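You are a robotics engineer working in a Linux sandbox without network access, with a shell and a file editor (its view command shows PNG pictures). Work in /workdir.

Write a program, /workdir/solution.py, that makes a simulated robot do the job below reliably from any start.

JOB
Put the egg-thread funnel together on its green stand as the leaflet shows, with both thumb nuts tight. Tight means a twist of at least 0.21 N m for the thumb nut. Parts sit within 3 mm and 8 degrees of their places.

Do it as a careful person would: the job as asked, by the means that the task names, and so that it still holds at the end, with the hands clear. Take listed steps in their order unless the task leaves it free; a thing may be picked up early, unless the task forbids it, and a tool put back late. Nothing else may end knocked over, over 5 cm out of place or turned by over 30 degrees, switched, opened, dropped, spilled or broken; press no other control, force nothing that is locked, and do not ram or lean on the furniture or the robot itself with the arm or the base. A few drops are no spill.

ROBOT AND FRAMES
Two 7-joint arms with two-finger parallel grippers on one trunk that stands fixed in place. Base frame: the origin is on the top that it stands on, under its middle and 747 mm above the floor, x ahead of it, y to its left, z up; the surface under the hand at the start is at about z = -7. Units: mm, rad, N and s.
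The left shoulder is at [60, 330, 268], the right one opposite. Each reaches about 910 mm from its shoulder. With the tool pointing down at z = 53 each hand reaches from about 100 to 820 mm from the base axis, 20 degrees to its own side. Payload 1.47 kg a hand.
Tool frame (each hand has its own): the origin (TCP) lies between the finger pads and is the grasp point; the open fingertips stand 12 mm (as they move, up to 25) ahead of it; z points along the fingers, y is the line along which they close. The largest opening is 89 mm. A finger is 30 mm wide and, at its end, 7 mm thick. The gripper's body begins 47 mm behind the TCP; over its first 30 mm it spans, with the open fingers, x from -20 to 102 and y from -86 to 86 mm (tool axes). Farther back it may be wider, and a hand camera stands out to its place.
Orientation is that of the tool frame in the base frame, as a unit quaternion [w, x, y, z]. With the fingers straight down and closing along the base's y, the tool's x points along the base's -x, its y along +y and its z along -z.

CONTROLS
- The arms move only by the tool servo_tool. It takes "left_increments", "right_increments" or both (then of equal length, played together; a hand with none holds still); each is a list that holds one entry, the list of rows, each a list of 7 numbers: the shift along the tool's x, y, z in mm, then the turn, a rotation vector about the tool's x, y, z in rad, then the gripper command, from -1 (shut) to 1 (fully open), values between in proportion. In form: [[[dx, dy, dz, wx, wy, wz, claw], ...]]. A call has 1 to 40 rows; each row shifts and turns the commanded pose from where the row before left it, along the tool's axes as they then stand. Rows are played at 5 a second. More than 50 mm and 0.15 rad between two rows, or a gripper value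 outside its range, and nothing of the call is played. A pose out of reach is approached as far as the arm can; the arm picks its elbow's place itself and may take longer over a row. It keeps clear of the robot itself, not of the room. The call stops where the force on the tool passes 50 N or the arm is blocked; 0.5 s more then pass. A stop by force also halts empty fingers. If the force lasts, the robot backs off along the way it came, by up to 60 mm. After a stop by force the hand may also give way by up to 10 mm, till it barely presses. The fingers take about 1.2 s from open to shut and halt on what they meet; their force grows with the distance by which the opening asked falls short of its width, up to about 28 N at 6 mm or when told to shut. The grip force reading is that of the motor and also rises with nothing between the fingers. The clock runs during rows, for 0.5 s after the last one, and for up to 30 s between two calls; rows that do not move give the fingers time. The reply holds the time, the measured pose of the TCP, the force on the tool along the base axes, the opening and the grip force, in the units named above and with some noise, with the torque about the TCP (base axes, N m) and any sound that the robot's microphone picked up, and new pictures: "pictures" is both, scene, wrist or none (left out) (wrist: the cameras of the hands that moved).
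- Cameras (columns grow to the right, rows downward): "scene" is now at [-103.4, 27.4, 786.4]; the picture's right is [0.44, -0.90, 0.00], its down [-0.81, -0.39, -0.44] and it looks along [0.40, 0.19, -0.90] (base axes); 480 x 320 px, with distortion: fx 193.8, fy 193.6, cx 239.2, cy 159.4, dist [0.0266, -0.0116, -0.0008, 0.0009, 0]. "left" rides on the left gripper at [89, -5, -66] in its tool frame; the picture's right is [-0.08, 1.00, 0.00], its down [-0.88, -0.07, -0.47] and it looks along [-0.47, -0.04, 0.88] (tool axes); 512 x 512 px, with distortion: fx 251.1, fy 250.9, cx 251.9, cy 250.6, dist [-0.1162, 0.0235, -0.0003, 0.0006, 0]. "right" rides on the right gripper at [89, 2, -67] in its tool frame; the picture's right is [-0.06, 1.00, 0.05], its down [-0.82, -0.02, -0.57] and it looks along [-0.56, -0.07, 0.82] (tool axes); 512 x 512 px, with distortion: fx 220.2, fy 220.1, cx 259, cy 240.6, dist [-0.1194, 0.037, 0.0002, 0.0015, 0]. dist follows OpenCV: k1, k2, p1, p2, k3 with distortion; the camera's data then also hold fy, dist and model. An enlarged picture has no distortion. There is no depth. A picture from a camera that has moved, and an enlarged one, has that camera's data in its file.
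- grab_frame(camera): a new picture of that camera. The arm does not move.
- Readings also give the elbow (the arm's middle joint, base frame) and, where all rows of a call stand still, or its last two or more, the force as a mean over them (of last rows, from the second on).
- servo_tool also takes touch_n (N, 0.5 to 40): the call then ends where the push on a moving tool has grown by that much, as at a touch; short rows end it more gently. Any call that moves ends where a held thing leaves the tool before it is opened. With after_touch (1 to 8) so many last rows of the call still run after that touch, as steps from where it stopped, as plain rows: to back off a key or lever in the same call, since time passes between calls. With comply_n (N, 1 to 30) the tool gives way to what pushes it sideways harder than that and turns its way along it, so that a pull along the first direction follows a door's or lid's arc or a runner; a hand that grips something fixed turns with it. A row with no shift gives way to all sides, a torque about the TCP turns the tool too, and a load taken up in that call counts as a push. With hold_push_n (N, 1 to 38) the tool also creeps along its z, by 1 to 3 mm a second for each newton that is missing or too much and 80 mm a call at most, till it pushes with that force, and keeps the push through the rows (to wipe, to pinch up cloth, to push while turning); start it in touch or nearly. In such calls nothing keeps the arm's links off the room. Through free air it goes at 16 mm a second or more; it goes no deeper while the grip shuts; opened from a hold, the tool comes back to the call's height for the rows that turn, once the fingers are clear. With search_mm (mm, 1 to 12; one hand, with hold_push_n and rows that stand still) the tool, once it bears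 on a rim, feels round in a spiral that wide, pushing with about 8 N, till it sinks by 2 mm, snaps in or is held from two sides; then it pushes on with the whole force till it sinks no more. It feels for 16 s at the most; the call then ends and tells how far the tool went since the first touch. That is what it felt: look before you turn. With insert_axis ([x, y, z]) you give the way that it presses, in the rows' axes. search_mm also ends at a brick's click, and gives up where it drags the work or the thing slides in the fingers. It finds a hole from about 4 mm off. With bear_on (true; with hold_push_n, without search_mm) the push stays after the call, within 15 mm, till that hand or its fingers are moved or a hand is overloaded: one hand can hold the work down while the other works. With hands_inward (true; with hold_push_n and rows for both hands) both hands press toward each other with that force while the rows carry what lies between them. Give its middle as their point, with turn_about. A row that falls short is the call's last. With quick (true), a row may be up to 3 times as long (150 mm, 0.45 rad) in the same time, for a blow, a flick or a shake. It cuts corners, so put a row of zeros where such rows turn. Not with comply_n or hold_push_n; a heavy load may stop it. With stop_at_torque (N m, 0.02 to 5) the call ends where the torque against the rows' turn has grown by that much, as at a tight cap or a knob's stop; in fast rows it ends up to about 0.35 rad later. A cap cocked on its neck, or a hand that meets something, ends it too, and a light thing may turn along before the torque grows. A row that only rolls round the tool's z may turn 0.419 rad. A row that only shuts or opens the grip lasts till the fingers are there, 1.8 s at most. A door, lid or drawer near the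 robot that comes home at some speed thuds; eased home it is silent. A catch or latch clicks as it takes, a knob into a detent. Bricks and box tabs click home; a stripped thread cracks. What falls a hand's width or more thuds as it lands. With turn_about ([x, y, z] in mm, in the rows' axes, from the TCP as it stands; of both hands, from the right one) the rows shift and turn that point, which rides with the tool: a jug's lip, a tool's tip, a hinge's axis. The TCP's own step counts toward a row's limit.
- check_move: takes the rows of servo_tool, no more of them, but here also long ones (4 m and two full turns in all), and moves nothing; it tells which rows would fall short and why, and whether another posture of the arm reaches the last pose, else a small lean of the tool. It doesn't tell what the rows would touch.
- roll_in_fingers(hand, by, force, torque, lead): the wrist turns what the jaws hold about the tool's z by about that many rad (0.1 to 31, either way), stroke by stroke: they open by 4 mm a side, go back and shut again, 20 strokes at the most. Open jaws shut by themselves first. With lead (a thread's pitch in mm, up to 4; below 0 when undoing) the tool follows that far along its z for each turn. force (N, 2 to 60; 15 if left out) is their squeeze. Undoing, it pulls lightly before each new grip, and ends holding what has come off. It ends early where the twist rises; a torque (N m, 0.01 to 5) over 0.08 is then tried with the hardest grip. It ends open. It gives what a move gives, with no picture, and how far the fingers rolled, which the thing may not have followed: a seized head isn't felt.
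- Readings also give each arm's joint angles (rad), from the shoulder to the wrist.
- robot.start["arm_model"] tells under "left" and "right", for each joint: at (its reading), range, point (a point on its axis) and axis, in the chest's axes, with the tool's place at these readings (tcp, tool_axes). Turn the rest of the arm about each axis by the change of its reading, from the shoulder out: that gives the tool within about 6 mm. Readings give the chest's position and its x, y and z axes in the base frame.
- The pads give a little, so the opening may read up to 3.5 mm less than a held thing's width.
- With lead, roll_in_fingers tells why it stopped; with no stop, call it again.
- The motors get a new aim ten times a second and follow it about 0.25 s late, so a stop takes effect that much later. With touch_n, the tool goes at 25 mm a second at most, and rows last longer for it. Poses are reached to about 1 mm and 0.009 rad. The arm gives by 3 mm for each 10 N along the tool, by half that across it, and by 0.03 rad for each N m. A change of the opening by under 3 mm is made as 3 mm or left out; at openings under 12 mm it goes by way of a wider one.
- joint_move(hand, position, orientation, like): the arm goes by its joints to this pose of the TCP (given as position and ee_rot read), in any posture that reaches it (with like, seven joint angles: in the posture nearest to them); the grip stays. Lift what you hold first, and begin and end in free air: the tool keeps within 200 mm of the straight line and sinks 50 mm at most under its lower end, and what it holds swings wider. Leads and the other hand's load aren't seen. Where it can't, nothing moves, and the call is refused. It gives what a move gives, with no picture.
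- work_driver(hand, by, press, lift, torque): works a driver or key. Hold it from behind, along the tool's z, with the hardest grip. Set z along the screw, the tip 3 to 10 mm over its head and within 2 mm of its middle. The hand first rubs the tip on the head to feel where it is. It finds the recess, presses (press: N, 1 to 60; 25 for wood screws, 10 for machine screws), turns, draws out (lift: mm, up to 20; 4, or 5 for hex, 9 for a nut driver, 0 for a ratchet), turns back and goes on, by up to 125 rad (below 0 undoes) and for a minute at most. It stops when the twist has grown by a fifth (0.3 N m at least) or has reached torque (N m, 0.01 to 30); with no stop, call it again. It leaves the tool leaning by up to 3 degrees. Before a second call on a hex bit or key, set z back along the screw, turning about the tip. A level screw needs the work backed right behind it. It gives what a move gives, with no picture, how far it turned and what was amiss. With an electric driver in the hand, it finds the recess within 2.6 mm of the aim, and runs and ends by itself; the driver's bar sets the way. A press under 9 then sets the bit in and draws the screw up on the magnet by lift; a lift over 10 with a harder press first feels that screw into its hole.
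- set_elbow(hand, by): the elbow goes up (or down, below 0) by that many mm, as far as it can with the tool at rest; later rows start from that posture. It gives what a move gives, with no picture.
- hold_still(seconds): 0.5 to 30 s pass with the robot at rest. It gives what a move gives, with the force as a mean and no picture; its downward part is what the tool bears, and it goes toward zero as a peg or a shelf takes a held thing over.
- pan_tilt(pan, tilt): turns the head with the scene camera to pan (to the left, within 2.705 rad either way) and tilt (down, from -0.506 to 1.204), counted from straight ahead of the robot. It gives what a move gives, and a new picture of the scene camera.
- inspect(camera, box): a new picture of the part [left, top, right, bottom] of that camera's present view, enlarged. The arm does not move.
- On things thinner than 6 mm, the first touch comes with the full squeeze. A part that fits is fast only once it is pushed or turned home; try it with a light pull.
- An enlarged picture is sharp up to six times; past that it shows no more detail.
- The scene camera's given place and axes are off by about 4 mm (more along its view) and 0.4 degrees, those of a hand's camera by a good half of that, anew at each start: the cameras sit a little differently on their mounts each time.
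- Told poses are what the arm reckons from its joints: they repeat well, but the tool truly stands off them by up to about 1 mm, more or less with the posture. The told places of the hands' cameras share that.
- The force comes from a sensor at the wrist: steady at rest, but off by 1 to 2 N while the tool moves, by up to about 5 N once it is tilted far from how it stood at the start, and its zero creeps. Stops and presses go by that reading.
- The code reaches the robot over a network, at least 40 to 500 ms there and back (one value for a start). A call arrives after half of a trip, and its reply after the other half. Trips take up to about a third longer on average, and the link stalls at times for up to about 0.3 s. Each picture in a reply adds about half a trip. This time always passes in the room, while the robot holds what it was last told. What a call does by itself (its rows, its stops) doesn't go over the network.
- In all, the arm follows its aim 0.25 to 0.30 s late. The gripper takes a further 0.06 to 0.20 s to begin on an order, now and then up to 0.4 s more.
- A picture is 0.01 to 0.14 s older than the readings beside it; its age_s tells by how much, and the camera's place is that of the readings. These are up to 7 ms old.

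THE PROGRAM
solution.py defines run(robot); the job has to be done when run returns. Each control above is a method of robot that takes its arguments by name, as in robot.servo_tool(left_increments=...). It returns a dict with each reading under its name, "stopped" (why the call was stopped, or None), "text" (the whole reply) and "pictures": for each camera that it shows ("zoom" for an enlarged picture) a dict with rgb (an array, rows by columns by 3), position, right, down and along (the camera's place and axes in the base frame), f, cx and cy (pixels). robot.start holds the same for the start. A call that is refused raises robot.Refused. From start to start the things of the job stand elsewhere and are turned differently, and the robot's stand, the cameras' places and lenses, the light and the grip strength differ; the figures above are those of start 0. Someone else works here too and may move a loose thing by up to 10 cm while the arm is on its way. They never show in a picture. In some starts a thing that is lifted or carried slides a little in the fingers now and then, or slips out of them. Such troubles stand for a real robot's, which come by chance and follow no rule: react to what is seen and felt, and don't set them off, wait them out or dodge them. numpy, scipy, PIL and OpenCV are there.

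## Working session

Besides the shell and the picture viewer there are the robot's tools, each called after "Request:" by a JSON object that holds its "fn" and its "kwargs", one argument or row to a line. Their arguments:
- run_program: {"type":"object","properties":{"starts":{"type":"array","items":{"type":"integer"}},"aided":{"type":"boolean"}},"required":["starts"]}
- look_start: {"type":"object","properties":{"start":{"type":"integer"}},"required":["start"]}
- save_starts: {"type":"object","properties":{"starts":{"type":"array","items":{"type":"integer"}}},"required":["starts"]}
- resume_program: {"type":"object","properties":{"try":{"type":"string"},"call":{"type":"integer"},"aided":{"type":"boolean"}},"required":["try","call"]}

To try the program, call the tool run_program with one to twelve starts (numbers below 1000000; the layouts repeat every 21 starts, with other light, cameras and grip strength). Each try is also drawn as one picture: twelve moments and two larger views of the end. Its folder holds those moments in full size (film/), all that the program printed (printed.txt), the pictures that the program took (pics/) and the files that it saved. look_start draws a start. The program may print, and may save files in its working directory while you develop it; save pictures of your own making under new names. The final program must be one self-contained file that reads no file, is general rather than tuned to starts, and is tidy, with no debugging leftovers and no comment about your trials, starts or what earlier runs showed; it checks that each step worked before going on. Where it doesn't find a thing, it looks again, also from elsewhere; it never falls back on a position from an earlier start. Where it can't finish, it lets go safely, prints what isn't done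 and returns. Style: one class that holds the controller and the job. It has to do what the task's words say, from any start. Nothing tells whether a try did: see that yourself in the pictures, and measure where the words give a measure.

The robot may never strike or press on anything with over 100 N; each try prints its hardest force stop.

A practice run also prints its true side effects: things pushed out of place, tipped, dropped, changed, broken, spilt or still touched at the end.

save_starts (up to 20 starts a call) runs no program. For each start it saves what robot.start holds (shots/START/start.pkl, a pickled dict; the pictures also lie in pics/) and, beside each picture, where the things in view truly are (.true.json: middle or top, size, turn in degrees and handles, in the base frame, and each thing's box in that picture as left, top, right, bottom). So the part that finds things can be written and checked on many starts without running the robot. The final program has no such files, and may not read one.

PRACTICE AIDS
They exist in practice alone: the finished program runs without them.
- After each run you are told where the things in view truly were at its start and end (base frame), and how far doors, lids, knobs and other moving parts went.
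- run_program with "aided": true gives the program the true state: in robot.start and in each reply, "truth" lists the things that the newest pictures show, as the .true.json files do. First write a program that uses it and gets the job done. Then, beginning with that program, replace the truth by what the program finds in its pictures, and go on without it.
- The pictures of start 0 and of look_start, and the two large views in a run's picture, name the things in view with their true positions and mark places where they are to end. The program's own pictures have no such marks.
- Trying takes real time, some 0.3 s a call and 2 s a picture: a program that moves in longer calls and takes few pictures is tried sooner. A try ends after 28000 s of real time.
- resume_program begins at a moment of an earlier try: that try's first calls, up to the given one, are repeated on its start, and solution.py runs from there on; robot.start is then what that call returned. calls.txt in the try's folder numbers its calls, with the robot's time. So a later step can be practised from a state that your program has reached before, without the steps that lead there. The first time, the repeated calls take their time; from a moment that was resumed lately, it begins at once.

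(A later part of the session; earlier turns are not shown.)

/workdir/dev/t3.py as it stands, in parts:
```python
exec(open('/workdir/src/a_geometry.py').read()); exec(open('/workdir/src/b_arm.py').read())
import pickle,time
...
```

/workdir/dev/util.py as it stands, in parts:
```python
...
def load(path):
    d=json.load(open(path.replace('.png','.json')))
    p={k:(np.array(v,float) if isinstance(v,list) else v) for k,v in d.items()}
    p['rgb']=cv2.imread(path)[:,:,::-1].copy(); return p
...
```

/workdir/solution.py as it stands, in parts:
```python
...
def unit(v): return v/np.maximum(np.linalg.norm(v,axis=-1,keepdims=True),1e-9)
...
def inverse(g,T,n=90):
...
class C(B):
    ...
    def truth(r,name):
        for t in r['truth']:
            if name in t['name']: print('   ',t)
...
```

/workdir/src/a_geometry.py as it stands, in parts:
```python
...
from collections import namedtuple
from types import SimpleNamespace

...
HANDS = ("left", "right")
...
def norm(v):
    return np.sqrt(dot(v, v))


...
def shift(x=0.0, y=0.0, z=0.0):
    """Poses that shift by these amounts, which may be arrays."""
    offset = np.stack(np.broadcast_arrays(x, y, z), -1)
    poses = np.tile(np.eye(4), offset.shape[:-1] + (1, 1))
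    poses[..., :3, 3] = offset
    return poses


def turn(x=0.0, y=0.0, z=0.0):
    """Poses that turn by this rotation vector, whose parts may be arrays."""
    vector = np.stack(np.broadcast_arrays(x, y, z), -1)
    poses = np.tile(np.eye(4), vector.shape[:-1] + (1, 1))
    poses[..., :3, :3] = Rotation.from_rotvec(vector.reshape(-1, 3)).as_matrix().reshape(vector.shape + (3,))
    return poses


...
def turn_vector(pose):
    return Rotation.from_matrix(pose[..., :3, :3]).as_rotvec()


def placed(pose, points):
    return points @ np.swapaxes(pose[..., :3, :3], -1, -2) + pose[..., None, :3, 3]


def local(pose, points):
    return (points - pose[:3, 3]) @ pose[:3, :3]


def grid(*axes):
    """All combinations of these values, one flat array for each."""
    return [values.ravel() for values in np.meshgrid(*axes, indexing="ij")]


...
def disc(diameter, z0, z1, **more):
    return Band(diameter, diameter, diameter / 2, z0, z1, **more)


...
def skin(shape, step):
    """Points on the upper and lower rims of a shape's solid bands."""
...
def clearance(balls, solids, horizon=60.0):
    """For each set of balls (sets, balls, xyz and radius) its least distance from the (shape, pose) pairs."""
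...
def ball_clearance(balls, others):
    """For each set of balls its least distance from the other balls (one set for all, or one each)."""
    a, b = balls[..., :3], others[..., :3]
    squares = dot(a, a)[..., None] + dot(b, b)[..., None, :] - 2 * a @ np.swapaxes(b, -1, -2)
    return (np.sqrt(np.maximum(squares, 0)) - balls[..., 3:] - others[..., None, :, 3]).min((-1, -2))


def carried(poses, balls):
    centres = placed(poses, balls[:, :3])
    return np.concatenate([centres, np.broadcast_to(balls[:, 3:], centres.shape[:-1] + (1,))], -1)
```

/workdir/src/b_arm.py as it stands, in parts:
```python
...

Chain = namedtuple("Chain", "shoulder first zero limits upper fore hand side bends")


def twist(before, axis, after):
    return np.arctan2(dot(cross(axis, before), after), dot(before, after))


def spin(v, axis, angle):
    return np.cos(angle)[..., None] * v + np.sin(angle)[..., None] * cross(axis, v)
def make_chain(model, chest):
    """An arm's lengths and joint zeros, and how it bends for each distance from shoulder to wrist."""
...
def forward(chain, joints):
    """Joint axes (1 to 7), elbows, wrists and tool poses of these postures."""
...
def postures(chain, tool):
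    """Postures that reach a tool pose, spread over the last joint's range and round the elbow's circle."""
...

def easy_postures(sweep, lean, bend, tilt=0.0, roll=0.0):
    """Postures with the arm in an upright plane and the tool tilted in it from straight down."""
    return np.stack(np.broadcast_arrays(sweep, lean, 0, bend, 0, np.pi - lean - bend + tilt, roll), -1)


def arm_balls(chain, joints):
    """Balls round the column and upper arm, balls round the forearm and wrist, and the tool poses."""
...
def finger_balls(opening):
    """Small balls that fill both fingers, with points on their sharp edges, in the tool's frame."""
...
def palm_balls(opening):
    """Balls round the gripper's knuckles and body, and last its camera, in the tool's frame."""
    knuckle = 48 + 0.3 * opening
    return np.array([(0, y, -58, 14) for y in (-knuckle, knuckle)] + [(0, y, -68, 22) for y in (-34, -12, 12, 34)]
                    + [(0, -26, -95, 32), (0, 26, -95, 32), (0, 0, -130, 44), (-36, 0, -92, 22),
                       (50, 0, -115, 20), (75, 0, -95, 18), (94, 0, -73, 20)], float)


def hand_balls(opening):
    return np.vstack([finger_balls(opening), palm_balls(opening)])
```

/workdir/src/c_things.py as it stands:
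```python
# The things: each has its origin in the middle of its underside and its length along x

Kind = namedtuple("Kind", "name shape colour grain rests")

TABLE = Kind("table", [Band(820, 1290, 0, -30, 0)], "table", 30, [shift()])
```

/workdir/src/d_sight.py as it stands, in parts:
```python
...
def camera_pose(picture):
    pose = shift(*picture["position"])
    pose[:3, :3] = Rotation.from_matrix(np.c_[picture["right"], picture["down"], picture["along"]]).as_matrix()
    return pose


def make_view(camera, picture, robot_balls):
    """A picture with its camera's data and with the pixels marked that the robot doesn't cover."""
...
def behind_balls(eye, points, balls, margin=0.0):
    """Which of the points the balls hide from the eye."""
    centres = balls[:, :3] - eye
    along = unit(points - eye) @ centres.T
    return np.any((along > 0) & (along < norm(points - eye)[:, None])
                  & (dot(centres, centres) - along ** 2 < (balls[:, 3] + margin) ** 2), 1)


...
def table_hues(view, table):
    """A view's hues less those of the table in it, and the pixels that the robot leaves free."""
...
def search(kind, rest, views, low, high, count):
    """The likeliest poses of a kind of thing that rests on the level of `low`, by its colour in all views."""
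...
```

View /tmp/a.png

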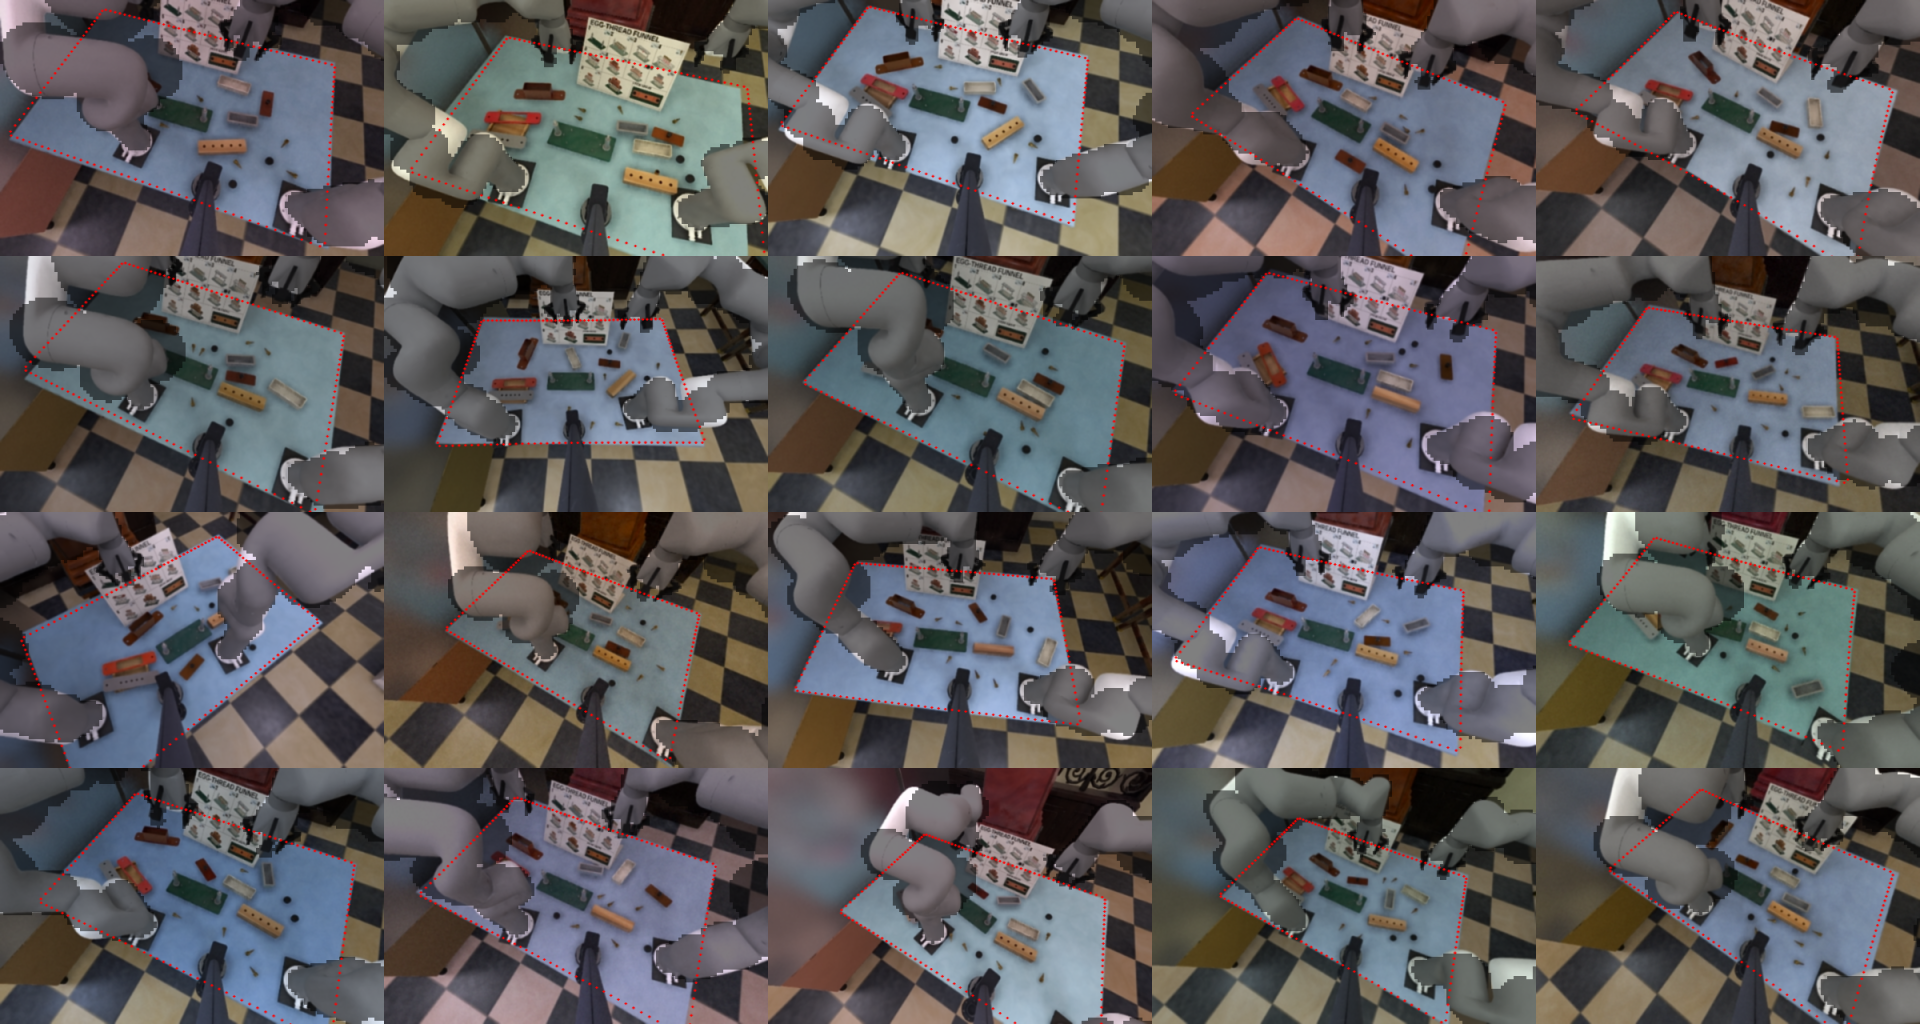

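```bash
cd /workdir; cat >> src/c_things.py <<'E'
MAST = [disc(110, -20, 65), Band(200, 64, 5, 60, 115, x=-12), disc(50, 110, 900, x=-40)]
MAST_BALLS = np.array([(0, 0, 15, 55), (50, 0, 95, 36), (0, 0, 90, 40)] + [(-40, 0, z, 30) for z in range(120, 700, 40)], float)
ARM_FOOT = [disc(126, -20, 12)]
WALLS = [Band(3000, 1000, 0, -1000, 2000, y=1145), Band(1000, 3000, 0, -1000, 2000, x=930)]
GROUND = [Band(4000, 4000, 0, -1000, 0)]
TALLEST = 275


E
cat > src/f_motion.py <<'E'
class FunnelAssembler:
    """Drives the robot through the job. A step that goes wrong raises RuntimeError and is tried again."""

    def __init__(self, robot):
        self.robot = robot
        self.readings = dict(robot.start)
        self.random = np.random.default_rng(0)
        self.arms = {hand: self.make_arm(hand) for hand in HANDS}
        self.things = []
        self.table = shift(300, 0, 0)
        self.surveyed = False

    def make_arm(self, hand):
        tool = self.tool(hand)
        chain = make_chain(self.readings["arm_model"][hand], np.array(self.readings["chest position"]))
        return SimpleNamespace(chain=chain, aim=tool, claw=1.0, load=None, grip=None, park=None, mount_error=shift(),
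                               mount=inverse(tool) @ camera_pose(self.readings["pictures"][hand]))

    # Readings and plain moves

    def call(self, control, **arguments):
        try:
            reply = getattr(self.robot, control)(**arguments)
        except self.robot.Refused as refusal:
            raise RuntimeError(f"{control} was refused: {refusal}") from None
        self.readings.update(reply)
        return reply

    def tool(self, hand):
        pose = shift(*self.readings[hand + "_position"])
        pose[:3, :3] = Rotation.from_quat(np.roll(self.readings[hand + "_ee_rot"], -1)).as_matrix()
        return pose

    def joints(self, hand):
        return np.array(self.readings[hand + "_joint angles"])

    def opening(self, hand):
        return self.readings[hand + "_grip_width"]

    def rows(self, hand, goal, step):
        """Rows that lead in a straight line from the commanded pose to the goal."""
        arm = self.arms[hand]
        change = inverse(arm.aim) @ goal
        offset, angle = change[:3, 3], turn_vector(change)
        count = int(np.clip(np.ceil(max(norm(offset) / step, norm(angle) / 0.1)), 1, 40))
        return [[*(offset @ turn(*angle * k / count)[:3, :3] / count).tolist(), *(angle / count).tolist(), arm.claw]
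                for k in range(count)]

    def slide(self, hand, goal, step=20.0, touch=None):
        """Moves the tool straight to the goal. Tells whether it got there rather than stopping at a touch."""
        options = {"touch_n": touch} if touch else {}
        reply = self.call("servo_tool", **{hand + "_increments": [self.rows(hand, goal, step)]}, **options)
        missed = norm((self.tool(hand) - goal)[:3, 3]) > 4
        self.arms[hand].aim = self.tool(hand) if reply["stopped"] or missed else goal
        if reply["stopped"] and not (touch and "changed by as much" in reply["stopped"]):
            raise RuntimeError(f"the {hand} hand was stopped: {reply['stopped']}")
        if missed and not reply["stopped"]:
            raise RuntimeError(f"the {hand} hand fell short")
        return not reply["stopped"]

    def set_opening(self, hand, width):
        arm = self.arms[hand]
        arm.claw = float(np.clip(width / 44.4 - 1, -1, 1))
        self.call("servo_tool", **{hand + "_increments": [[[0.0] * 6 + [arm.claw]]]})

    # Keeping clear

    def solids(self, *but):
        """Everything that a hand may meet but the arms, as (shape, pose) pairs."""
        level = self.table[2, 3] if self.surveyed else 0.0
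        fixed = [(MAST, shift()), (WALLS, self.table), (GROUND, shift(z=level))]
        fixed += [(ARM_FOOT, shift(*arm.chain.shoulder[:2])) for arm in self.arms.values()]
        held = [arm.load for arm in self.arms.values()]
        return fixed + [(thing.kind.shape, thing.pose) for thing in self.things
                        if not any(thing is other for other in (*but, *held))]

    def body(self, hand, joints=None):
        """Balls round a whole arm and its hand."""
        inner, outer, tool = arm_balls(self.arms[hand].chain, self.joints(hand) if joints is None else joints)
        tool = self.tool(hand) if joints is None else tool[0]
        return np.vstack([inner[0], outer[0], carried(tool, hand_balls(self.opening(hand)))])

    def gaps(self, hand, joints, balls, solids, other):
        """The clearance of each posture, with these balls on the tool and the other arm's balls where given."""
        inner, outer, tool = arm_balls(self.arms[hand].chain, joints)
        far = np.concatenate([outer, carried(tool, balls)], 1)
        moving = np.concatenate([inner[:, 8:], far], 1)
        gaps = [clearance(moving, solids), ball_clearance(moving, other),
                ball_clearance(far[:, 6:], inner[:, :13]) + 5]
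        if not self.surveyed:
            gaps.append(np.min(far[..., 2] - far[..., 3], 1) - TALLEST)
        return np.min(gaps, 0)

    def tool_balls(self, hand):
        """Balls round a hand as it is and round what it holds."""
        arm = self.arms[hand]
        balls = [finger_balls(self.opening(hand))[::3], palm_balls(self.opening(hand))]
        if arm.load:
            balls.append(carried(arm.grip, np.pad(skin(arm.load.kind.shape, 12), ((0, 0), (0, 1)))))
        return np.vstack(balls)

    def route(self, hand, goal):
        """Postures that lead from the arm's present one to the goal through free air."""
        chain, start = self.arms[hand].chain, self.joints(hand)
        room = self.tool_balls(hand), self.solids(), self.body(other_hand(hand))
        lifted = [nearest(chain, shift(z=rise) @ forward(chain, end)[3][0], end)
                  for end in (start, goal) for rise in (70, 150, 250)]
        sweep, form, roll = grid(np.arange(-2.4, 2.5, 0.4), range(len(EASY_BENDS)), (start[6], goal[6], 0))
        stops = np.vstack([q for q in lifted if q is not None] + [easy_postures(sweep, *EASY_BENDS[form].T, 0, roll)])
        nodes = np.vstack([start, goal, stops[self.gaps(hand, stops, *room) > 25]])
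        lengths = norm((nodes[:, None] - nodes) * JOINT_WEIGHTS) + 0.2

        def free(a, b):
            path = np.linspace(a, b, int(norm((b - a) * JOINT_WEIGHTS) / 0.04) + 3)
            gaps, height = self.gaps(hand, path, *room), forward(chain, path)[3][:, 2, 3]
            gone = np.linspace(0, 1, len(path)) * norm((b - a) * JOINT_WEIGHTS)
            need = np.minimum(np.minimum(gaps[0] + 50 * gone, gaps[-1] + 50 * gone[::-1]) - 2, 25)
            return np.all(gaps >= need) and height.min() > min(height[0], height[-1]) - 35

        queue, routes = [(0, 0, 0, 0)], {}
        for _ in range(600):
            while queue and queue[0][2] in routes:
                heapq.heappop(queue)
            if not queue or 1 in routes:
                break
            _, length, node, before = heapq.heappop(queue)
            if node == 0 or free(nodes[before], nodes[node]):
                routes[node] = routes.get(before, []) + [node]
                for after, more in enumerate(lengths[node]):
                    heapq.heappush(queue, (length + more + lengths[after, 1] * (after != 1), length + more, after, node))
        if 1 not in routes:
            raise RuntimeError(f"no free way for the {hand} arm")
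        return nodes[routes[1]]

    def travel(self, hand, goal):
        """Takes an arm to a posture by its joints, in hops that are short enough to keep to the route."""
        arm = self.arms[hand]
        stops = self.route(hand, goal)
        for a, b in zip(stops, stops[1:]):
            for joints in np.linspace(a, b, int(np.abs(b - a)[:6].max() / 1.3) + 2)[1:]:
                pose = forward(arm.chain, joints)[3][0]
                reply = self.call("joint_move", hand=hand, position=pose[:3, 3].tolist(), like=joints.tolist(),
                                  orientation=np.roll(Rotation.from_matrix(pose[:3, :3]).as_quat(), 1).tolist())
                arm.aim = self.tool(hand) if reply["stopped"] else pose
                if reply["stopped"]:
                    raise RuntimeError(f"the {hand} arm was stopped: {reply['stopped']}")
                if unlike(arm.chain, self.joints(hand), joints)[0] > 0.8:
                    raise RuntimeError(f"the {hand} arm took another posture")

    def choose_parks(self):
        """Gives each arm a posture of rest that is turned as far to its own side as there is room."""
        choices = easy_postures(np.arange(-1.6, 0.1, 0.2), *EASY_BENDS[0])
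        for hand, arm in self.arms.items():
            gaps = self.gaps(hand, choices, palm_balls(89), self.solids(), MAST_BALLS)
            arm.park = choices[np.argmax(np.minimum(gaps, 40))]

    def park(self, hand):
        arm = self.arms[hand]
        if unlike(arm.chain, self.joints(hand), arm.park)[0] > 0.4:
            self.travel(hand, arm.park)

    # Looking

    def view(self, camera, picture):
        balls = [self.body(hand)[:-2 if hand == camera else None] for hand in HANDS]
        view = make_view(camera, picture, np.vstack(balls + [MAST_BALLS]))
        if camera in HANDS:
            view.eye = view.told @ self.arms[camera].mount_error
        return view

    def look(self, hand):
        return self.view(hand, self.call("grab_frame", camera=hand)["pictures"][hand])

    def find_table(self):
        views = [self.view("scene", self.call("pan_tilt", pan=pan, tilt=1.1)["pictures"]["scene"]) for pan in (-0.6, 0.6)]
        for view in views:
            hue, view.free = table_hues(view, self.table)
            view.colours = {"table": np.exp(-0.5 * np.sum((hue / np.float32([0.5, 0.12, 0.07])) ** 2, 2))}
        found = search(TABLE, shift(), views, np.array([100, -500, 0]), np.array([550, 500, 0]), 1)
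        if not found:
            raise RuntimeError("the table wasn't found")
        self.table = found[0][1] @ turn(z=np.pi * (found[0][1][0, 0] < 0))

    def survey(self, looks=2):
        """Views from above, chosen one by one, in which each spot of the table shows so many times."""
        x, y = grid(np.linspace(-390, 390, 27), np.linspace(-625, 625, 43))
        spots = placed(self.table, np.c_[x, y, 0 * x])
        need = looks * (clearance(np.pad(spots, ((0, 0), (0, 1)))[:, None] + [0, 0, 8, 0], self.solids()) > 3).astype(float)
        views = []
        for hand, arm in self.arms.items():
            self.park(other_hand(hand))
            uniform = self.random.uniform
            joints = easy_postures(*(uniform(*span, 500) for span in ((-2.4, 2.4), (-1.1, 0.3), (1.3, 2.6), (-0.6, 0.6), (-2.8, 2.8))))
            other = self.body(other_hand(hand))
            joints = joints[self.gaps(hand, joints, self.tool_balls(hand), self.solids(), other) > 30]
            inner, outer, tools = arm_balls(arm.chain, joints)
            shows = []
            for tool, balls in zip(tools, np.concatenate([inner, outer], 1)):
                eye = tool @ arm.mount
                seen, way = local(eye, spots), eye[:3, 3] - spots
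                shows.append((np.abs(seen[:, 0]) < 0.8 * seen[:, 2]) & (np.abs(seen[:, 1] / seen[:, 2] + 0.3) < 0.5)
                             & (norm(way) < 620) & (unit(way)[:, 2] > 0.72)
                             & ~behind_balls(eye[:3, 3], spots, np.vstack([balls, other[:27], MAST_BALLS]), 8))
            shows = np.array(shows) * (norm(spots[:, :2] - arm.chain.shoulder[:2]) < 720)
            own = np.where(spots[:, 1] * arm.chain.shoulder[1] > 0, 1, 0.3 if hand == HANDS[0] else 1)
            chosen = []
            while True:
                gains = shows @ (own * need ** 2)
                if gains.max() < 12:
                    break
                chosen.append(joints[gains.argmax()])
                need = np.maximum(need - shows[gains.argmax()], 0)
            while chosen:
                self.travel(hand, chosen.pop(np.argmin(norm((np.array(chosen) - self.joints(hand)) * JOINT_WEIGHTS))))
                views.append(self.look(hand))
        print("left over", (need == looks).sum(), (need > 0).sum())
        return views

E
python - <<'E'
import re
p='/workdir/src/b_arm.py'; s=open(p).read()
s=s.replace('''Chain = namedtuple("Chain", "shoulder first zero limits upper fore hand side bends")
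''','''Chain = namedtuple("Chain", "shoulder first zero limits upper fore hand side bends")
JOINT_WEIGHTS = np.array([1, 1, 0.8, 0.8, 0.5, 0.6, 0.3])
EASY_BENDS = np.array([(-0.85, 2.15), (-0.5, 2.0), (-0.1, 1.65), (-0.7, 2.55), (-0.2, 2.2)])


def other_hand(hand):
    return HANDS[hand == "left"]
''')
s=s.replace('''def easy_postures(''','''def unlike(chain, joints, like):
    """How much postures differ from another one, by the elbow's place and the wrist's joints."""
    moved = norm(forward(chain, joints)[1] - forward(chain, like)[1])
    return moved / 250 + norm((np.atleast_2d(joints) - like) * [0.15, 0.15, 0.15, 0, 0.5, 0.5, 0.5])


def nearest(chain, tool, like):
    """The posture for a tool pose that the arm would come to from a like one, or None."""
    joints = postures(chain, tool)
    cost = unlike(chain, joints, like)
    return joints[cost.argmin()] if np.any(cost < 1.2) else None


def easy_postures(''')
open(p,'w').write(s)
E
cat > src/build.py <<'E'
import sys,glob
extra=sys.argv[1:]
files=sorted(glob.glob('/workdir/src/[a-y]_*.py'))+(extra or ['/workdir/src/z_run.py'])
open('/workdir/solution.py','w').write(''.join(open(f).read() for f in files))
E
cat > dev/e6.py <<'E'

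def run(robot):
    import pickle,time
    np.set_printoptions(precision=2,suppress=True,linewidth=200)
    job=FunnelAssembler(robot); log=[]; truth={}
    call=job.call
    def spy(control,**a):
        r=call(control,**a)
        for t in r.get('truth') or []: truth[(t['name'],tuple(t['centre']))]=t
        if control=='joint_move': print('jm',a['hand'],np.array(a['position']),np.array(a['like']),'dq %.2f'%np.abs(job.joints(a['hand'])-a['like']).max(),r['clock'])
        return r
    job.call=spy
    view=job.view
    def spy_view(camera,picture):
        v=view(camera,picture); log.append((camera,dict(picture),v.balls)); return v
    job.view=spy_view
    for h in HANDS:
        T=job.tool(h); job.slide(h,shift(z=max(345-T[2,3],0))@T,40); job.set_opening(h,30)
    job.find_table(); job.choose_parks(); print(job.table[:2,3],[a.park for a in job.arms.values()])
    try: job.survey()
    except RuntimeError as e: print('ERROR',e)
    pickle.dump(dict(log=log,truth=list(truth.values()),table=job.table),open('survey.pkl','wb'))
    print(len(log),'views',len(truth),'things')
E
python src/build.py dev/e6.py; python -c "import solution"
```

```text
(no output)
```

Request:
{"fn": "run_program", "kwargs": {
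  "starts": [10,14],
  "aided": true
}}

```text
start 10: the program ran to its end; ended at 29 s after 21 calls; force stops 0; side effects: none; picture: runs/011_start10/film.png
truly, at the start (base frame, mm): drip pan middle [420.0, -623.0, 3.0], turned -175.0 degrees; spout plate middle [123.0, 130.0, 12.0], turned 75.0 degrees; gasket middle [206.0, 114.0, 10.0], turned 80.0 degrees; copper funnel middle [362.0, -8.0, 20.0], turned 111.0 degrees; brass spout middle [406.0, -202.0, -4.0], turned -154.0 degrees; brass spout middle [86.0, -479.0, -4.0], turned 175.0 degrees; brass spout middle [273.0, -547.0, -4.0], turned -73.0 degrees; brass spout middle [242.0, -513.0, 16.0], turned 34.0 degrees; brass spout middle [348.0, -305.0, -4.0], turned -84.0 degrees; yolk sieve middle [442.0, -442.0, 8.0], turned -99.0 degrees; funnel lid middle [68.0, -139.0, 6.0], turned 113.0 degrees; thumb nut middle [25.0, -445.0, 0.0], turned -48.0 degrees; thumb nut middle [323.0, -387.0, 0.0], turned 88.0 degrees; leaflet middle [545.0, -106.0, 123.0], turned -77.0 degrees; funnel stand middle [204.0, -164.0, 49.0], turned -80.0 degrees; plate rest middle [164.0, 124.0, -1.0], turned -99.0 degrees
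truly, at the end (base frame, mm): drip pan middle [420.0, -623.0, 3.0], turned -175.0 degrees; spout plate middle [123.0, 130.0, 12.0], turned 75.0 degrees; gasket middle [206.0, 114.0, 10.0], turned 80.0 degrees; copper funnel middle [362.0, -8.0, 20.0], turned 111.0 degrees; brass spout middle [406.0, -202.0, -4.0], turned -154.0 degrees; brass spout middle [86.0, -479.0, -4.0], turned 175.0 degrees; brass spout middle [273.0, -547.0, -4.0], turned -73.0 degrees; brass spout middle [242.0, -513.0, 16.0], turned 34.0 degrees; brass spout middle [348.0, -305.0, -4.0], turned -84.0 degrees; yolk sieve middle [442.0, -442.0, 8.0], turned -99.0 degrees; funnel lid middle [68.0, -139.0, 6.0], turned 113.0 degrees; thumb nut middle [25.0, -445.0, 0.0], turned -48.0 degrees; thumb nut middle [323.0, -387.0, 0.0], turned 88.0 degrees
[ 280. -160.] [array([-0.2 , -0.85,  0.  ,  2.15,  0.  ,  1.84,  0.  ]), array([-1.6 , -0.85,  0.  ,  2.15,  0.  ,  1.84,  0.  ])]
jm right [  54.   -529.58  420.49] [-1.6  -0.85  0.    2.15  0.    1.84  0.  ] dq 0.06 13.2
jm left [506.14 176.58 445.6 ] [ 0.33 -0.04  0.    1.48  0.    1.6  -0.31] dq 0.02 16.8
jm left [506.14 176.58 445.6 ] [ 0.33 -0.04  0.    1.48  0.    1.6  -0.31] dq 0.02 18.0
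jm left [358.07 -76.09 460.92] [ 0.94 -0.11  0.    1.6   0.    1.34 -0.22] dq 0.05 20.1
jm left [504.29  29.46 349.03] [ 0.59 -0.14  0.    2.02  0.    0.81  0.66] dq 0.06 22.4
jm left [305.02 -29.79 405.24] [0.97 0.14 0.   1.32 0.   1.94 1.79] dq 0.03 24.9
jm left [305.02 -29.79 405.24] [0.97 0.14 0.   1.32 0.   1.94 1.79] dq 0.03 26.3
jm left [300.24 183.31 497.59] [ 0.55 -0.11  0.    1.34  0.    2.35  2.65] dq 0.02 28.7
ERROR no free way for the left arm
9 views 15 things

start 14: the program ran to its end; ended at 78 s after 47 calls; force stops 0; side effects: none; picture: runs/011_start14/film.png
truly, at the start (base frame, mm): drip pan middle [306.0, 98.0, 10.0], turned -80.0 degrees; spout plate middle [-7.0, 643.0, 19.0], turned 79.0 degrees; gasket middle [98.0, 598.0, 17.0], turned 70.0 degrees; copper funnel middle [291.0, 597.0, 27.0], turned 111.0 degrees; brass spout middle [330.0, -113.0, 3.0], turned 135.0 degrees; brass spout middle [175.0, -44.0, 3.0], turned -179.0 degrees; brass spout middle [319.0, 328.0, 3.0], turned 67.0 degrees; brass spout middle [521.0, -12.0, 3.0], turned -121.0 degrees; brass spout middle [401.0, 17.0, 3.0], turned -80.0 degrees; yolk sieve middle [168.0, -187.0, 15.0], turned -40.0 degrees; funnel lid middle [419.0, 152.0, 13.0], turned -90.0 degrees; thumb nut middle [375.0, -39.0, 7.0], turned 81.0 degrees; thumb nut middle [87.0, 196.0, 7.0], turned 25.0 degrees; leaflet middle [550.0, 374.0, 130.0], turned -77.0 degrees; spout rack middle [222.0, 39.0, 15.0], turned -76.0 degrees; funnel stand middle [204.0, 309.0, 56.0], turned -72.0 degrees
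truly, at the end (base frame, mm): drip pan middle [306.0, 98.0, 10.0], turned -80.0 degrees; spout plate middle [-7.0, 643.0, 19.0], turned 79.0 degrees; gasket middle [98.0, 598.0, 17.0], turned 70.0 degrees; copper funnel middle [291.0, 597.0, 27.0], turned 111.0 degrees; brass spout middle [330.0, -113.0, 3.0], turned 135.0 degrees; brass spout middle [175.0, -44.0, 3.0], turned -179.0 degrees; brass spout middle [319.0, 328.0, 3.0], turned 67.0 degrees; brass spout middle [521.0, -12.0, 3.0], turned -121.0 degrees; brass spout middle [401.0, 17.0, 3.0], turned -80.0 degrees; yolk sieve middle [168.0, -187.0, 15.0], turned -40.0 degrees; funnel lid middle [419.0, 152.0, 13.0], turned -90.0 degrees; thumb nut middle [375.0, -39.0, 7.0], turned 81.0 degrees; thumb nut middle [87.0, 196.0, 7.0], turned 25.0 degrees; plate rest middle [55.0, 615.0, 6.0], turned -107.0 degrees
[270. 330.] [array([-1.6 , -0.85,  0.  ,  2.15,  0.  ,  1.84,  0.  ]), array([-1.6 , -0.85,  0.  ,  2.15,  0.  ,  1.84,  0.  ])]
jm right [ 396.61 -483.09  425.75] [-0.49 -0.31  0.07  1.79 -0.02  1.67 -1.19] dq 0.00 13.7
jm right [  54.03 -529.55  420.31] [-1.6  -0.85  0.    2.15  0.    1.84  0.  ] dq 0.06 16.8
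jm left [247.7  632.89 348.81] [-1.02 -0.76  0.    2.48  0.    1.   -0.09] dq 0.02 21.1
jm left [228.21 573.77 352.97] [-0.97 -0.93  0.    2.51  0.    1.21 -0.24] dq 0.03 22.6
jm left [ 71.17 566.04 369.35] [-1.52 -1.06  0.    2.47  0.    1.45 -0.48] dq 0.05 24.6
jm left [124.7  572.66 393.25] [-1.31 -0.71  0.    2.16  0.    1.71 -1.59] dq 0.07 27.2
jm left [-13.8  663.22 423.39] [-1.79 -0.24  0.    1.7   0.    1.88 -1.62] dq 0.08 29.2
jm left [393.77 837.92 379.34] [-0.99  0.22  0.    1.43  0.    1.19 -1.14] dq 0.00 32.2
jm left [451.4  692.88 395.94] [-0.75 -0.16  0.    1.91  0.    0.93 -1.57] dq 0.01 34.1
jm left [550.74 312.51 373.35] [ 0.04 -0.08  0.    1.75  0.    1.31 -0.64] dq 0.05 36.5
jm left [610.78 213.05 418.9 ] [ 0.21  0.16  0.    1.36  0.    1.4  -0.86] dq 0.01 38.4
jm left [410.68 181.85 408.04] [ 0.4  -0.23  0.    1.75  0.    1.69  1.76] dq 0.06 43.5
jm left [240.43 -10.64 383.5 ] [ 1.08 -0.52  0.    2.17  0.    1.23  2.14] dq 0.00 45.7
jm left [240.43 -10.64 383.5 ] [ 1.08 -0.52  0.    2.17  0.    1.23  2.14] dq 0.00 47.1
jm left [122.85 171.06 384.34] [ 1.19 -1.07  0.    2.36  0.    1.78 -0.44] dq 0.00 51.3
jm left [-41.06 219.94 428.37] [ 2.31 -0.81  0.    2.07  0.    2.09 -1.08] dq 0.05 53.8
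jm left [148.7  189.74 424.6 ] [ 0.97 -0.82  0.02  2.1   0.01  2.01 -0.74] dq 0.01 56.7
jm left [234.91 383.82 421.84] [-0.31 -0.84  0.01  2.12  0.    1.92 -0.37] dq 0.02 59.0
jm left [ 54.04 529.78 420.24] [-1.6  -0.85  0.    2.15  0.    1.84  0.  ] dq 0.05 61.4
jm right [ 374.87 -521.65  459.47] [-0.53 -0.41 -0.01  1.82 -0.01  1.58 -1.16] dq 0.03 64.8
jm right [540.22 -72.83 449.4 ] [ 0.49  0.02  0.    1.48  0.    1.32 -2.35] dq 0.09 67.9
jm right [540.22 -72.83 449.4 ] [ 0.49  0.02  0.    1.48  0.    1.32 -2.35] dq 0.09 70.1
jm right [175.06 -33.82 405.05] [ 1.2  -0.5   0.    2.    0.    1.64  0.  ] dq 0.04 74.0
jm right [  -5.17 -204.95  486.05] [ 2.05 -0.69  0.    1.82  0.    2.27  2.37] dq 0.01 77.6
left over 36 52
19 views 17 things
```

```bash
cd /workdir; python - <<'E'
p='/workdir/src/f_motion.py'; s=open(p).read()
i=s.index('    def survey(self')
s=s[:i]+'''    def outlooks(self, hand, spots):
        """Random postures high over the table, their cameras' places, and which of the spots each would show."""
        arm, other = self.arms[hand], self.body(other_hand(hand), self.arms[other_hand(hand)].park)
        spans = (-2.4, 2.4), (-1.1, 0.3), (1.3, 2.6), (-0.6, 0.6), (-2.8, 2.8)
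        joints = easy_postures(*(self.random.uniform(*span, 700) for span in spans))
        joints = joints[self.gaps(hand, joints, self.tool_balls(hand), self.solids(), other) > 35]
        inner, outer, tools = arm_balls(arm.chain, joints)
        eyes, shows = tools @ arm.mount, []
        for eye, balls in zip(eyes, np.concatenate([inner, outer], 1)):
            (x, y, z), way = local(eye, spots).T, eye[:3, 3] - spots
            shows.append((np.abs(x) < 0.8 * z) & (np.abs(y + 0.3 * z) < 0.5 * z) & (norm(way) < 600)
                         & (unit(way)[:, 2] > 0.72)
                         & ~behind_balls(eye[:3, 3], spots, np.vstack([balls, other[:27], MAST_BALLS]), 8))
        return [(hand, *outlook) for outlook in zip(joints, eyes[:, :3, 3], shows)]

    def survey(self):
        """Views from above, so chosen that each spot of the table within reach shows from two sides."""
        x, y = grid(np.linspace(-390, 390, 27), np.linspace(-625, 625, 43))
        spots = placed(self.table, np.c_[x, y, 0 * x + 8])
        reach = np.min([norm((spots - arm.chain.shoulder)[:, :2]) for arm in self.arms.values()], 0)
        spots = spots[(reach < 680) & (reach > 65)]
        outlooks = [outlook for hand in HANDS for outlook in self.outlooks(hand, spots)]
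        _, _, eyes, shows = map(np.array, zip(*outlooks))
        worth, chosen, views = np.full(len(spots), 3.0), [], []
        while (shows @ worth).max() > 30:
            best = (shows @ worth).argmax()
            chosen.append(outlooks[best][:2])
            worth[shows[best]] = worth[shows[best]] // 3
            shows[norm(eyes - eyes[best]) < 120] &= ~shows[best]
        for hand in HANDS:
            stops = [joints for whose, joints in chosen if whose == hand]
            self.park(other_hand(hand))
            while stops:
                self.travel(hand, stops.pop(np.argmin(norm((np.array(stops) - self.joints(hand)) * JOINT_WEIGHTS))))
                views.append(self.look(hand))
        print("left over", (worth == 3).sum(), (worth > 0).sum())
        return views

'''
open(p,'w').write(s)
E
cat > dev/fake.py <<'E'
import glob,pickle,time,sys,json
for f in sorted(glob.glob('/workdir/src/[a-y]_*.py')): exec(compile(open(f).read(),f,'exec'))
np.set_printoptions(precision=2,suppress=True,linewidth=200)
class Fake:
    class Refused(Exception): pass
    def __init__(s,n):
        s.start=pickle.load(open(f'/workdir/shots/{n}/start.pkl','rb')); s.st=dict(s.start); s.hops=0
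        s.ch={h:make_chain(s.start['arm_model'][h],np.array(s.start['chest position'])) for h in HANDS}
    def put(s,h,q,T=None):
        T=forward(s.ch[h],q)[3][0] if T is None else T
        s.st.update({h+'_joint angles':list(q),h+'_position':list(T[:3,3]),h+'_ee_rot':list(np.roll(Rotation.from_matrix(T[:3,:3]).as_quat(),1)),'stopped':None}); return dict(s.st)
    def joint_move(s,hand,position,orientation,like): s.hops+=1; return s.put(hand,np.array(like))
    def servo_tool(s,**a):
        h='left' if 'left_increments' in a else 'right'; q=np.array(s.st[h+'_joint angles']); T=shift(*s.st[h+'_position']); T[:3,:3]=Rotation.from_quat(np.roll(s.st[h+'_ee_rot'],-1)).as_matrix()
        for r in a[h+'_increments'][0]:
            T=T@shift(*r[:3])@turn(*r[3:6]); n=nearest(s.ch[h],T,q)
            if n is None: print('fake: no posture')
            else: q=n
        s.st[h+'_grip_width']=44.4*(r[6]+1); return s.put(h,q,T)
    def pan_tilt(s,**a): return dict(s.st)
    def grab_frame(s,**a): return dict(s.st)
E
cat > dev/t5.py <<'E'
exec(open('/workdir/dev/fake.py').read())
for n in map(int,sys.argv[1:]):
    r=Fake(n); job=FunnelAssembler(r); t=time.time()
    v=job.view('scene',r.start['pictures']['scene']); hue,v.free=table_hues(v,job.table); v.colours={'table':np.exp(-0.5*np.sum((hue/np.float32([.5,.12,.07]))**2,2))}
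    T=search(TABLE,shift(),[v],np.array([100,-450,0]),np.array([500,450,0]),1)[0][1]; job.table=T@turn(z=np.pi*(T[0,0]<0))
    for h in HANDS:
        T=job.tool(h); job.slide(h,shift(z=max(345-T[2,3],0))@T,40); job.set_opening(h,30)
    job.choose_parks(); job.look=lambda h:h
    route=job.route
    def spy(h,g):
        try: return route(h,g)
        except RuntimeError:
            room=job.tool_balls(h),job.solids(),job.body(other_hand(h))
            print('fail',job.joints(h),g,job.gaps(h,np.linspace(job.joints(h),g,15),*room)); raise
    job.route=spy
    try: print(n,job.survey(),r.hops,'%.1f s'%(time.time()-t))
    except RuntimeError as e: print(n,e,'%.1f s'%(time.time()-t))
E
python dev/t5.py $(seq 0 19)
```

```text
left over 6 101
0 ['left', 'left', 'left', 'left', 'left', 'left', 'left', 'left', 'right', 'right', 'right', 'right', 'right'] 23 1.8 s
left over 9 83
1 ['left', 'left', 'left', 'left', 'left', 'left', 'left', 'left', 'right', 'right', 'right', 'right', 'right'] 24 2.2 s
left over 7 65
2 ['left', 'left', 'left', 'left', 'left', 'left', 'left', 'left', 'left', 'right', 'right', 'right', 'right'] 17 1.4 s
left over 4 69
3 ['left', 'left', 'left', 'left', 'left', 'left', 'left', 'left', 'right', 'right', 'right', 'right', 'right', 'right'] 19 1.4 s
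left over 9 67
4 ['left', 'left', 'left', 'left', 'left', 'left', 'left', 'left', 'left', 'right', 'right', 'right', 'right'] 19 1.4 s
left over 14 65
5 ['left', 'left', 'left', 'left', 'left', 'left', 'left', 'left', 'left', 'right', 'right', 'right', 'right', 'right'] 22 1.6 s
fail [ 0.54 -0.12  0.    1.91  0.    0.77  0.05] [-1.98 -1.04  0.    2.45  0.    1.76  0.67] [  60.     60.     60.     60.     60.     14.78  -44.28  -84.94 -106.76 -110.26  -96.84  -68.64  -28.43   20.59   42.53]
6 no free way for the left arm 5.8 s
left over 6 114
7 ['left', 'left', 'left', 'left', 'left', 'left', 'left', 'left', 'left', 'right', 'right', 'right', 'right'] 19 1.5 s
left over 1 76
8 ['left', 'left', 'left', 'left', 'left', 'left', 'left', 'right', 'right', 'right', 'right', 'right', 'right', 'right'] 21 1.3 s
left over 5 95
9 ['left', 'left', 'left', 'left', 'left', 'left', 'left', 'right', 'right', 'right', 'right', 'right'] 22 1.5 s
fail [ 0.83 -0.02  0.    1.83  0.    0.81  0.17] [-0.2  -0.85  0.    2.15  0.    1.84  0.  ] [ 60.    54.94  36.2   19.31   4.53  -7.88 -17.74 -24.86 -29.15 -30.51 -28.94 -24.45 -17.11  -7.05   5.59]
10 no free way for the left arm 0.9 s
left over 9 54
11 ['left', 'left', 'left', 'left', 'left', 'left', 'left', 'left', 'left', 'left', 'left', 'left', 'right', 'right'] 28 3.0 s
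left over 6 85
12 ['left', 'left', 'left', 'left', 'left', 'left', 'left', 'left', 'left', 'left', 'right', 'right', 'right', 'right'] 25 2.4 s
left over 7 89
13 ['left', 'left', 'left', 'left', 'left', 'left', 'left', 'left', 'right', 'right', 'right', 'right'] 18 1.3 s
left over 8 61
14 ['left', 'left', 'left', 'left', 'left', 'left', 'left', 'left', 'left', 'left', 'left', 'left', 'right', 'right'] 25 1.7 s
left over 5 83
15 ['left', 'left', 'left', 'left', 'left', 'left', 'left', 'left', 'left', 'right', 'right', 'right', 'right', 'right'] 22 1.8 s
left over 13 76
16 ['left', 'left', 'left', 'left', 'left', 'left', 'left', 'right', 'right', 'right', 'right', 'right', 'right'] 22 1.7 s
left over 9 69
17 ['left', 'left', 'left', 'left', 'left', 'left', 'left', 'left', 'left', 'right', 'right', 'right', 'right'] 24 2.1 s
left over 10 132
18 ['left', 'left', 'left', 'left', 'left', 'left', 'left', 'right', 'right', 'right', 'right'] 19 1.3 s
left over 11 84
19 ['left', 'left', 'left', 'left', 'left', 'left', 'left', 'left', 'left', 'right', 'right', 'right', 'right'] 25 2.3 s
```

```bash
cd /workdir; python - <<'E'
p='/workdir/src/f_motion.py'; s=open(p).read()
i=s.index('    def outlooks(self')
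s=s[:i]+'''    def outlooks(self, hand, spots):
        """Random postures high over the table, their cameras' places, and which of the spots each would show."""
        arm, other = self.arms[hand], self.body(other_hand(hand))
        spans = (-2.4, 2.4), (-1.1, 0.3), (1.3, 2.6), (-0.6, 0.6), (-2.8, 2.8)
        joints = easy_postures(*(self.random.uniform(*span, 900) for span in spans))
        joints = joints[self.gaps(hand, joints, self.tool_balls(hand), self.solids(), other) > 30]
        inner, outer, tools = arm_balls(arm.chain, joints)
        eyes, shows = tools @ arm.mount, []
        for eye, balls in zip(eyes, np.concatenate([inner, outer], 1)):
            (x, y, z), way = local(eye, spots).T, eye[:3, 3] - spots
            shows.append((np.abs(x) < 0.8 * z) & (np.abs(y + 0.3 * z) < 0.5 * z) & (norm(way) < 600)
                         & (unit(way)[:, 2] > 0.72)
                         & ~behind_balls(eye[:3, 3], spots, np.vstack([balls, other[:27], MAST_BALLS]), 8))
        return joints, eyes[:, :3, 3], np.array(shows)

    def survey(self):
        """Views from above, so chosen that each spot of the table within reach shows from two sides."""
        x, y = grid(np.linspace(-390, 390, 27), np.linspace(-625, 625, 43))
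        spots = placed(self.table, np.c_[x, y, 0 * x + 8])
        reach = np.min([norm((spots - arm.chain.shoulder)[:, :2]) for arm in self.arms.values()], 0)
        spots = spots[(reach < 680) & (reach > 65)]
        worth, views = np.full(len(spots), 3.0), []
        for hand in HANDS:
            self.park(other_hand(hand))
            joints, eyes, shows = self.outlooks(hand, spots)
            shows[:, spots[:, 1] < 0] &= hand == "right"
            while (shows @ worth).max() > 27:
                best = np.argmax(shows @ worth / (3 + norm((joints - self.joints(hand)) * JOINT_WEIGHTS)))
                seen = shows[best].copy()
                shows[norm(eyes - eyes[best]) < 120] &= ~seen
                with suppress(RuntimeError):
                    self.travel(hand, joints[best])
                    views.append(self.look(hand))
                    worth[seen] //= 3
        print("left over", (worth == 3).sum(), (worth > 0).sum())
        return views

'''
s=s.replace('''        choices = easy_postures(np.arange(-1.6, 0.1, 0.2), *EASY_BENDS[0])
''','''        sweep, form = grid(np.arange(-1.6, 0.3, 0.2), range(3))
        choices = easy_postures(sweep, *EASY_BENDS[form].T)
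''')
s=s.replace('''            arm.park = choices[np.argmax(np.minimum(gaps, 40))]''','''            arm.park = choices[np.argmax(np.minimum(gaps, 45) - 3 * sweep - 3 * form)]''')
open(p,'w').write(s)
p='/workdir/src/a_geometry.py'; s=open(p).read()
s=s.replace('from types import','from contextlib import suppress\nfrom types import'); open(p,'w').write(s)
E
python dev/t5.py $(seq 0 19) | sed "s/'left', /L/g; s/'right', /R/g"; python src/build.py dev/e6.py
```

```text
left over 3 68
0 [LLLLLLLLLLRRRRR'right'] 26 1.7 s
left over 5 50
1 [LLLLLLLLLRRRRRR'right'] 29 2.2 s
left over 5 63
2 [LLLLLLLLLRRRR'right'] 24 1.5 s
left over 3 55
3 [LLLLLLLLLRRRRRR'right'] 29 1.7 s
left over 4 88
4 [LLLLLLLLLRRRR'right'] 22 1.3 s
left over 7 82
5 [LLLLLLLLLLRRRR'right'] 24 1.5 s
left over 4 61
6 [LLLLLLLLRRRRRRR'right'] 25 1.9 s
left over 5 47
7 [LLLLLLLLLLLRRRR'right'] 25 1.7 s
fail [ 2.03 -0.73  0.    2.21  0.    1.88 -0.77] [-0.62 -0.11  0.    1.82  0.    1.39  0.67] [ 35.55  10.92 -18.9   54.2   60.    60.    60.    60.    60.    60.    60.    60.    60.    55.38  50.18]
fail [ 2.03 -0.73  0.    2.21  0.    1.88 -0.77] [ 0.07 -1.09  0.    2.59  0.    1.09 -0.62] [35.55 29.74 11.6   0.25 28.38 60.   60.   60.   60.   60.   60.   60.   60.   60.   60.  ]
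left over 8 87
8 [LLLLLLLLRRRRRR'right'] 24 10.0 s
left over 7 65
9 [LLLLLLLLLRRRRR'right'] 24 1.7 s
fail [ 0.49 -0.04  0.    1.35  0.    2.14 -0.35] [-0.37 -1.08  0.    1.82  0.    2.73 -2.47] [ 43.8   26.52  11.56  -0.84 -10.51 -17.32 -21.18 -22.07 -20.   -15.04  -7.32   2.99  15.69  30.51  47.18]
left over 38 121
10 [LLLLLRRRRRRRRRRRR'right'] 37 6.7 s
left over 10 70
11 [LLLLLLLLLLRRR'right'] 22 1.6 s
fail [ 0.95 -0.76  0.    2.18  0.    1.98  0.28] [ 2.03 -0.73  0.    2.21  0.    1.88 -0.77] [60.   60.   60.   60.   60.   60.   60.   60.   36.57 15.35  6.6  15.81 25.76 28.08 35.43]
left over 3 69
12 [LLLLLLLLLLRRRRRR'right'] 26 5.9 s
left over 5 65
13 [LLLLLLLLRRRRR'right'] 23 1.7 s
left over 5 56
14 [LLLLLLLLLLRRR'right'] 21 1.7 s
fail [ 2.31 -0.78  0.    2.35  0.    1.78  0.16] [ 0.06  0.03  0.    1.46  0.    1.32 -0.64] [ 30.66  43.04  -5.76 -29.31   0.42   3.07 -13.44  19.87  60.    60.    60.    60.    60.    60.    60.  ]
left over 9 92
15 [LLLLLLLLLRRRRR'right'] 25 6.0 s
left over 10 103
16 [LLLLLLLLRRRRR'right'] 21 1.7 s
left over 6 91
17 [LLLLLLLLRRR'right'] 22 1.4 s
left over 6 71
18 [LLLLLLLLRRRRR'right'] 23 1.5 s
left over 5 80
19 [LLLLLLLLLRRRRR'right'] 23 1.6 s
```

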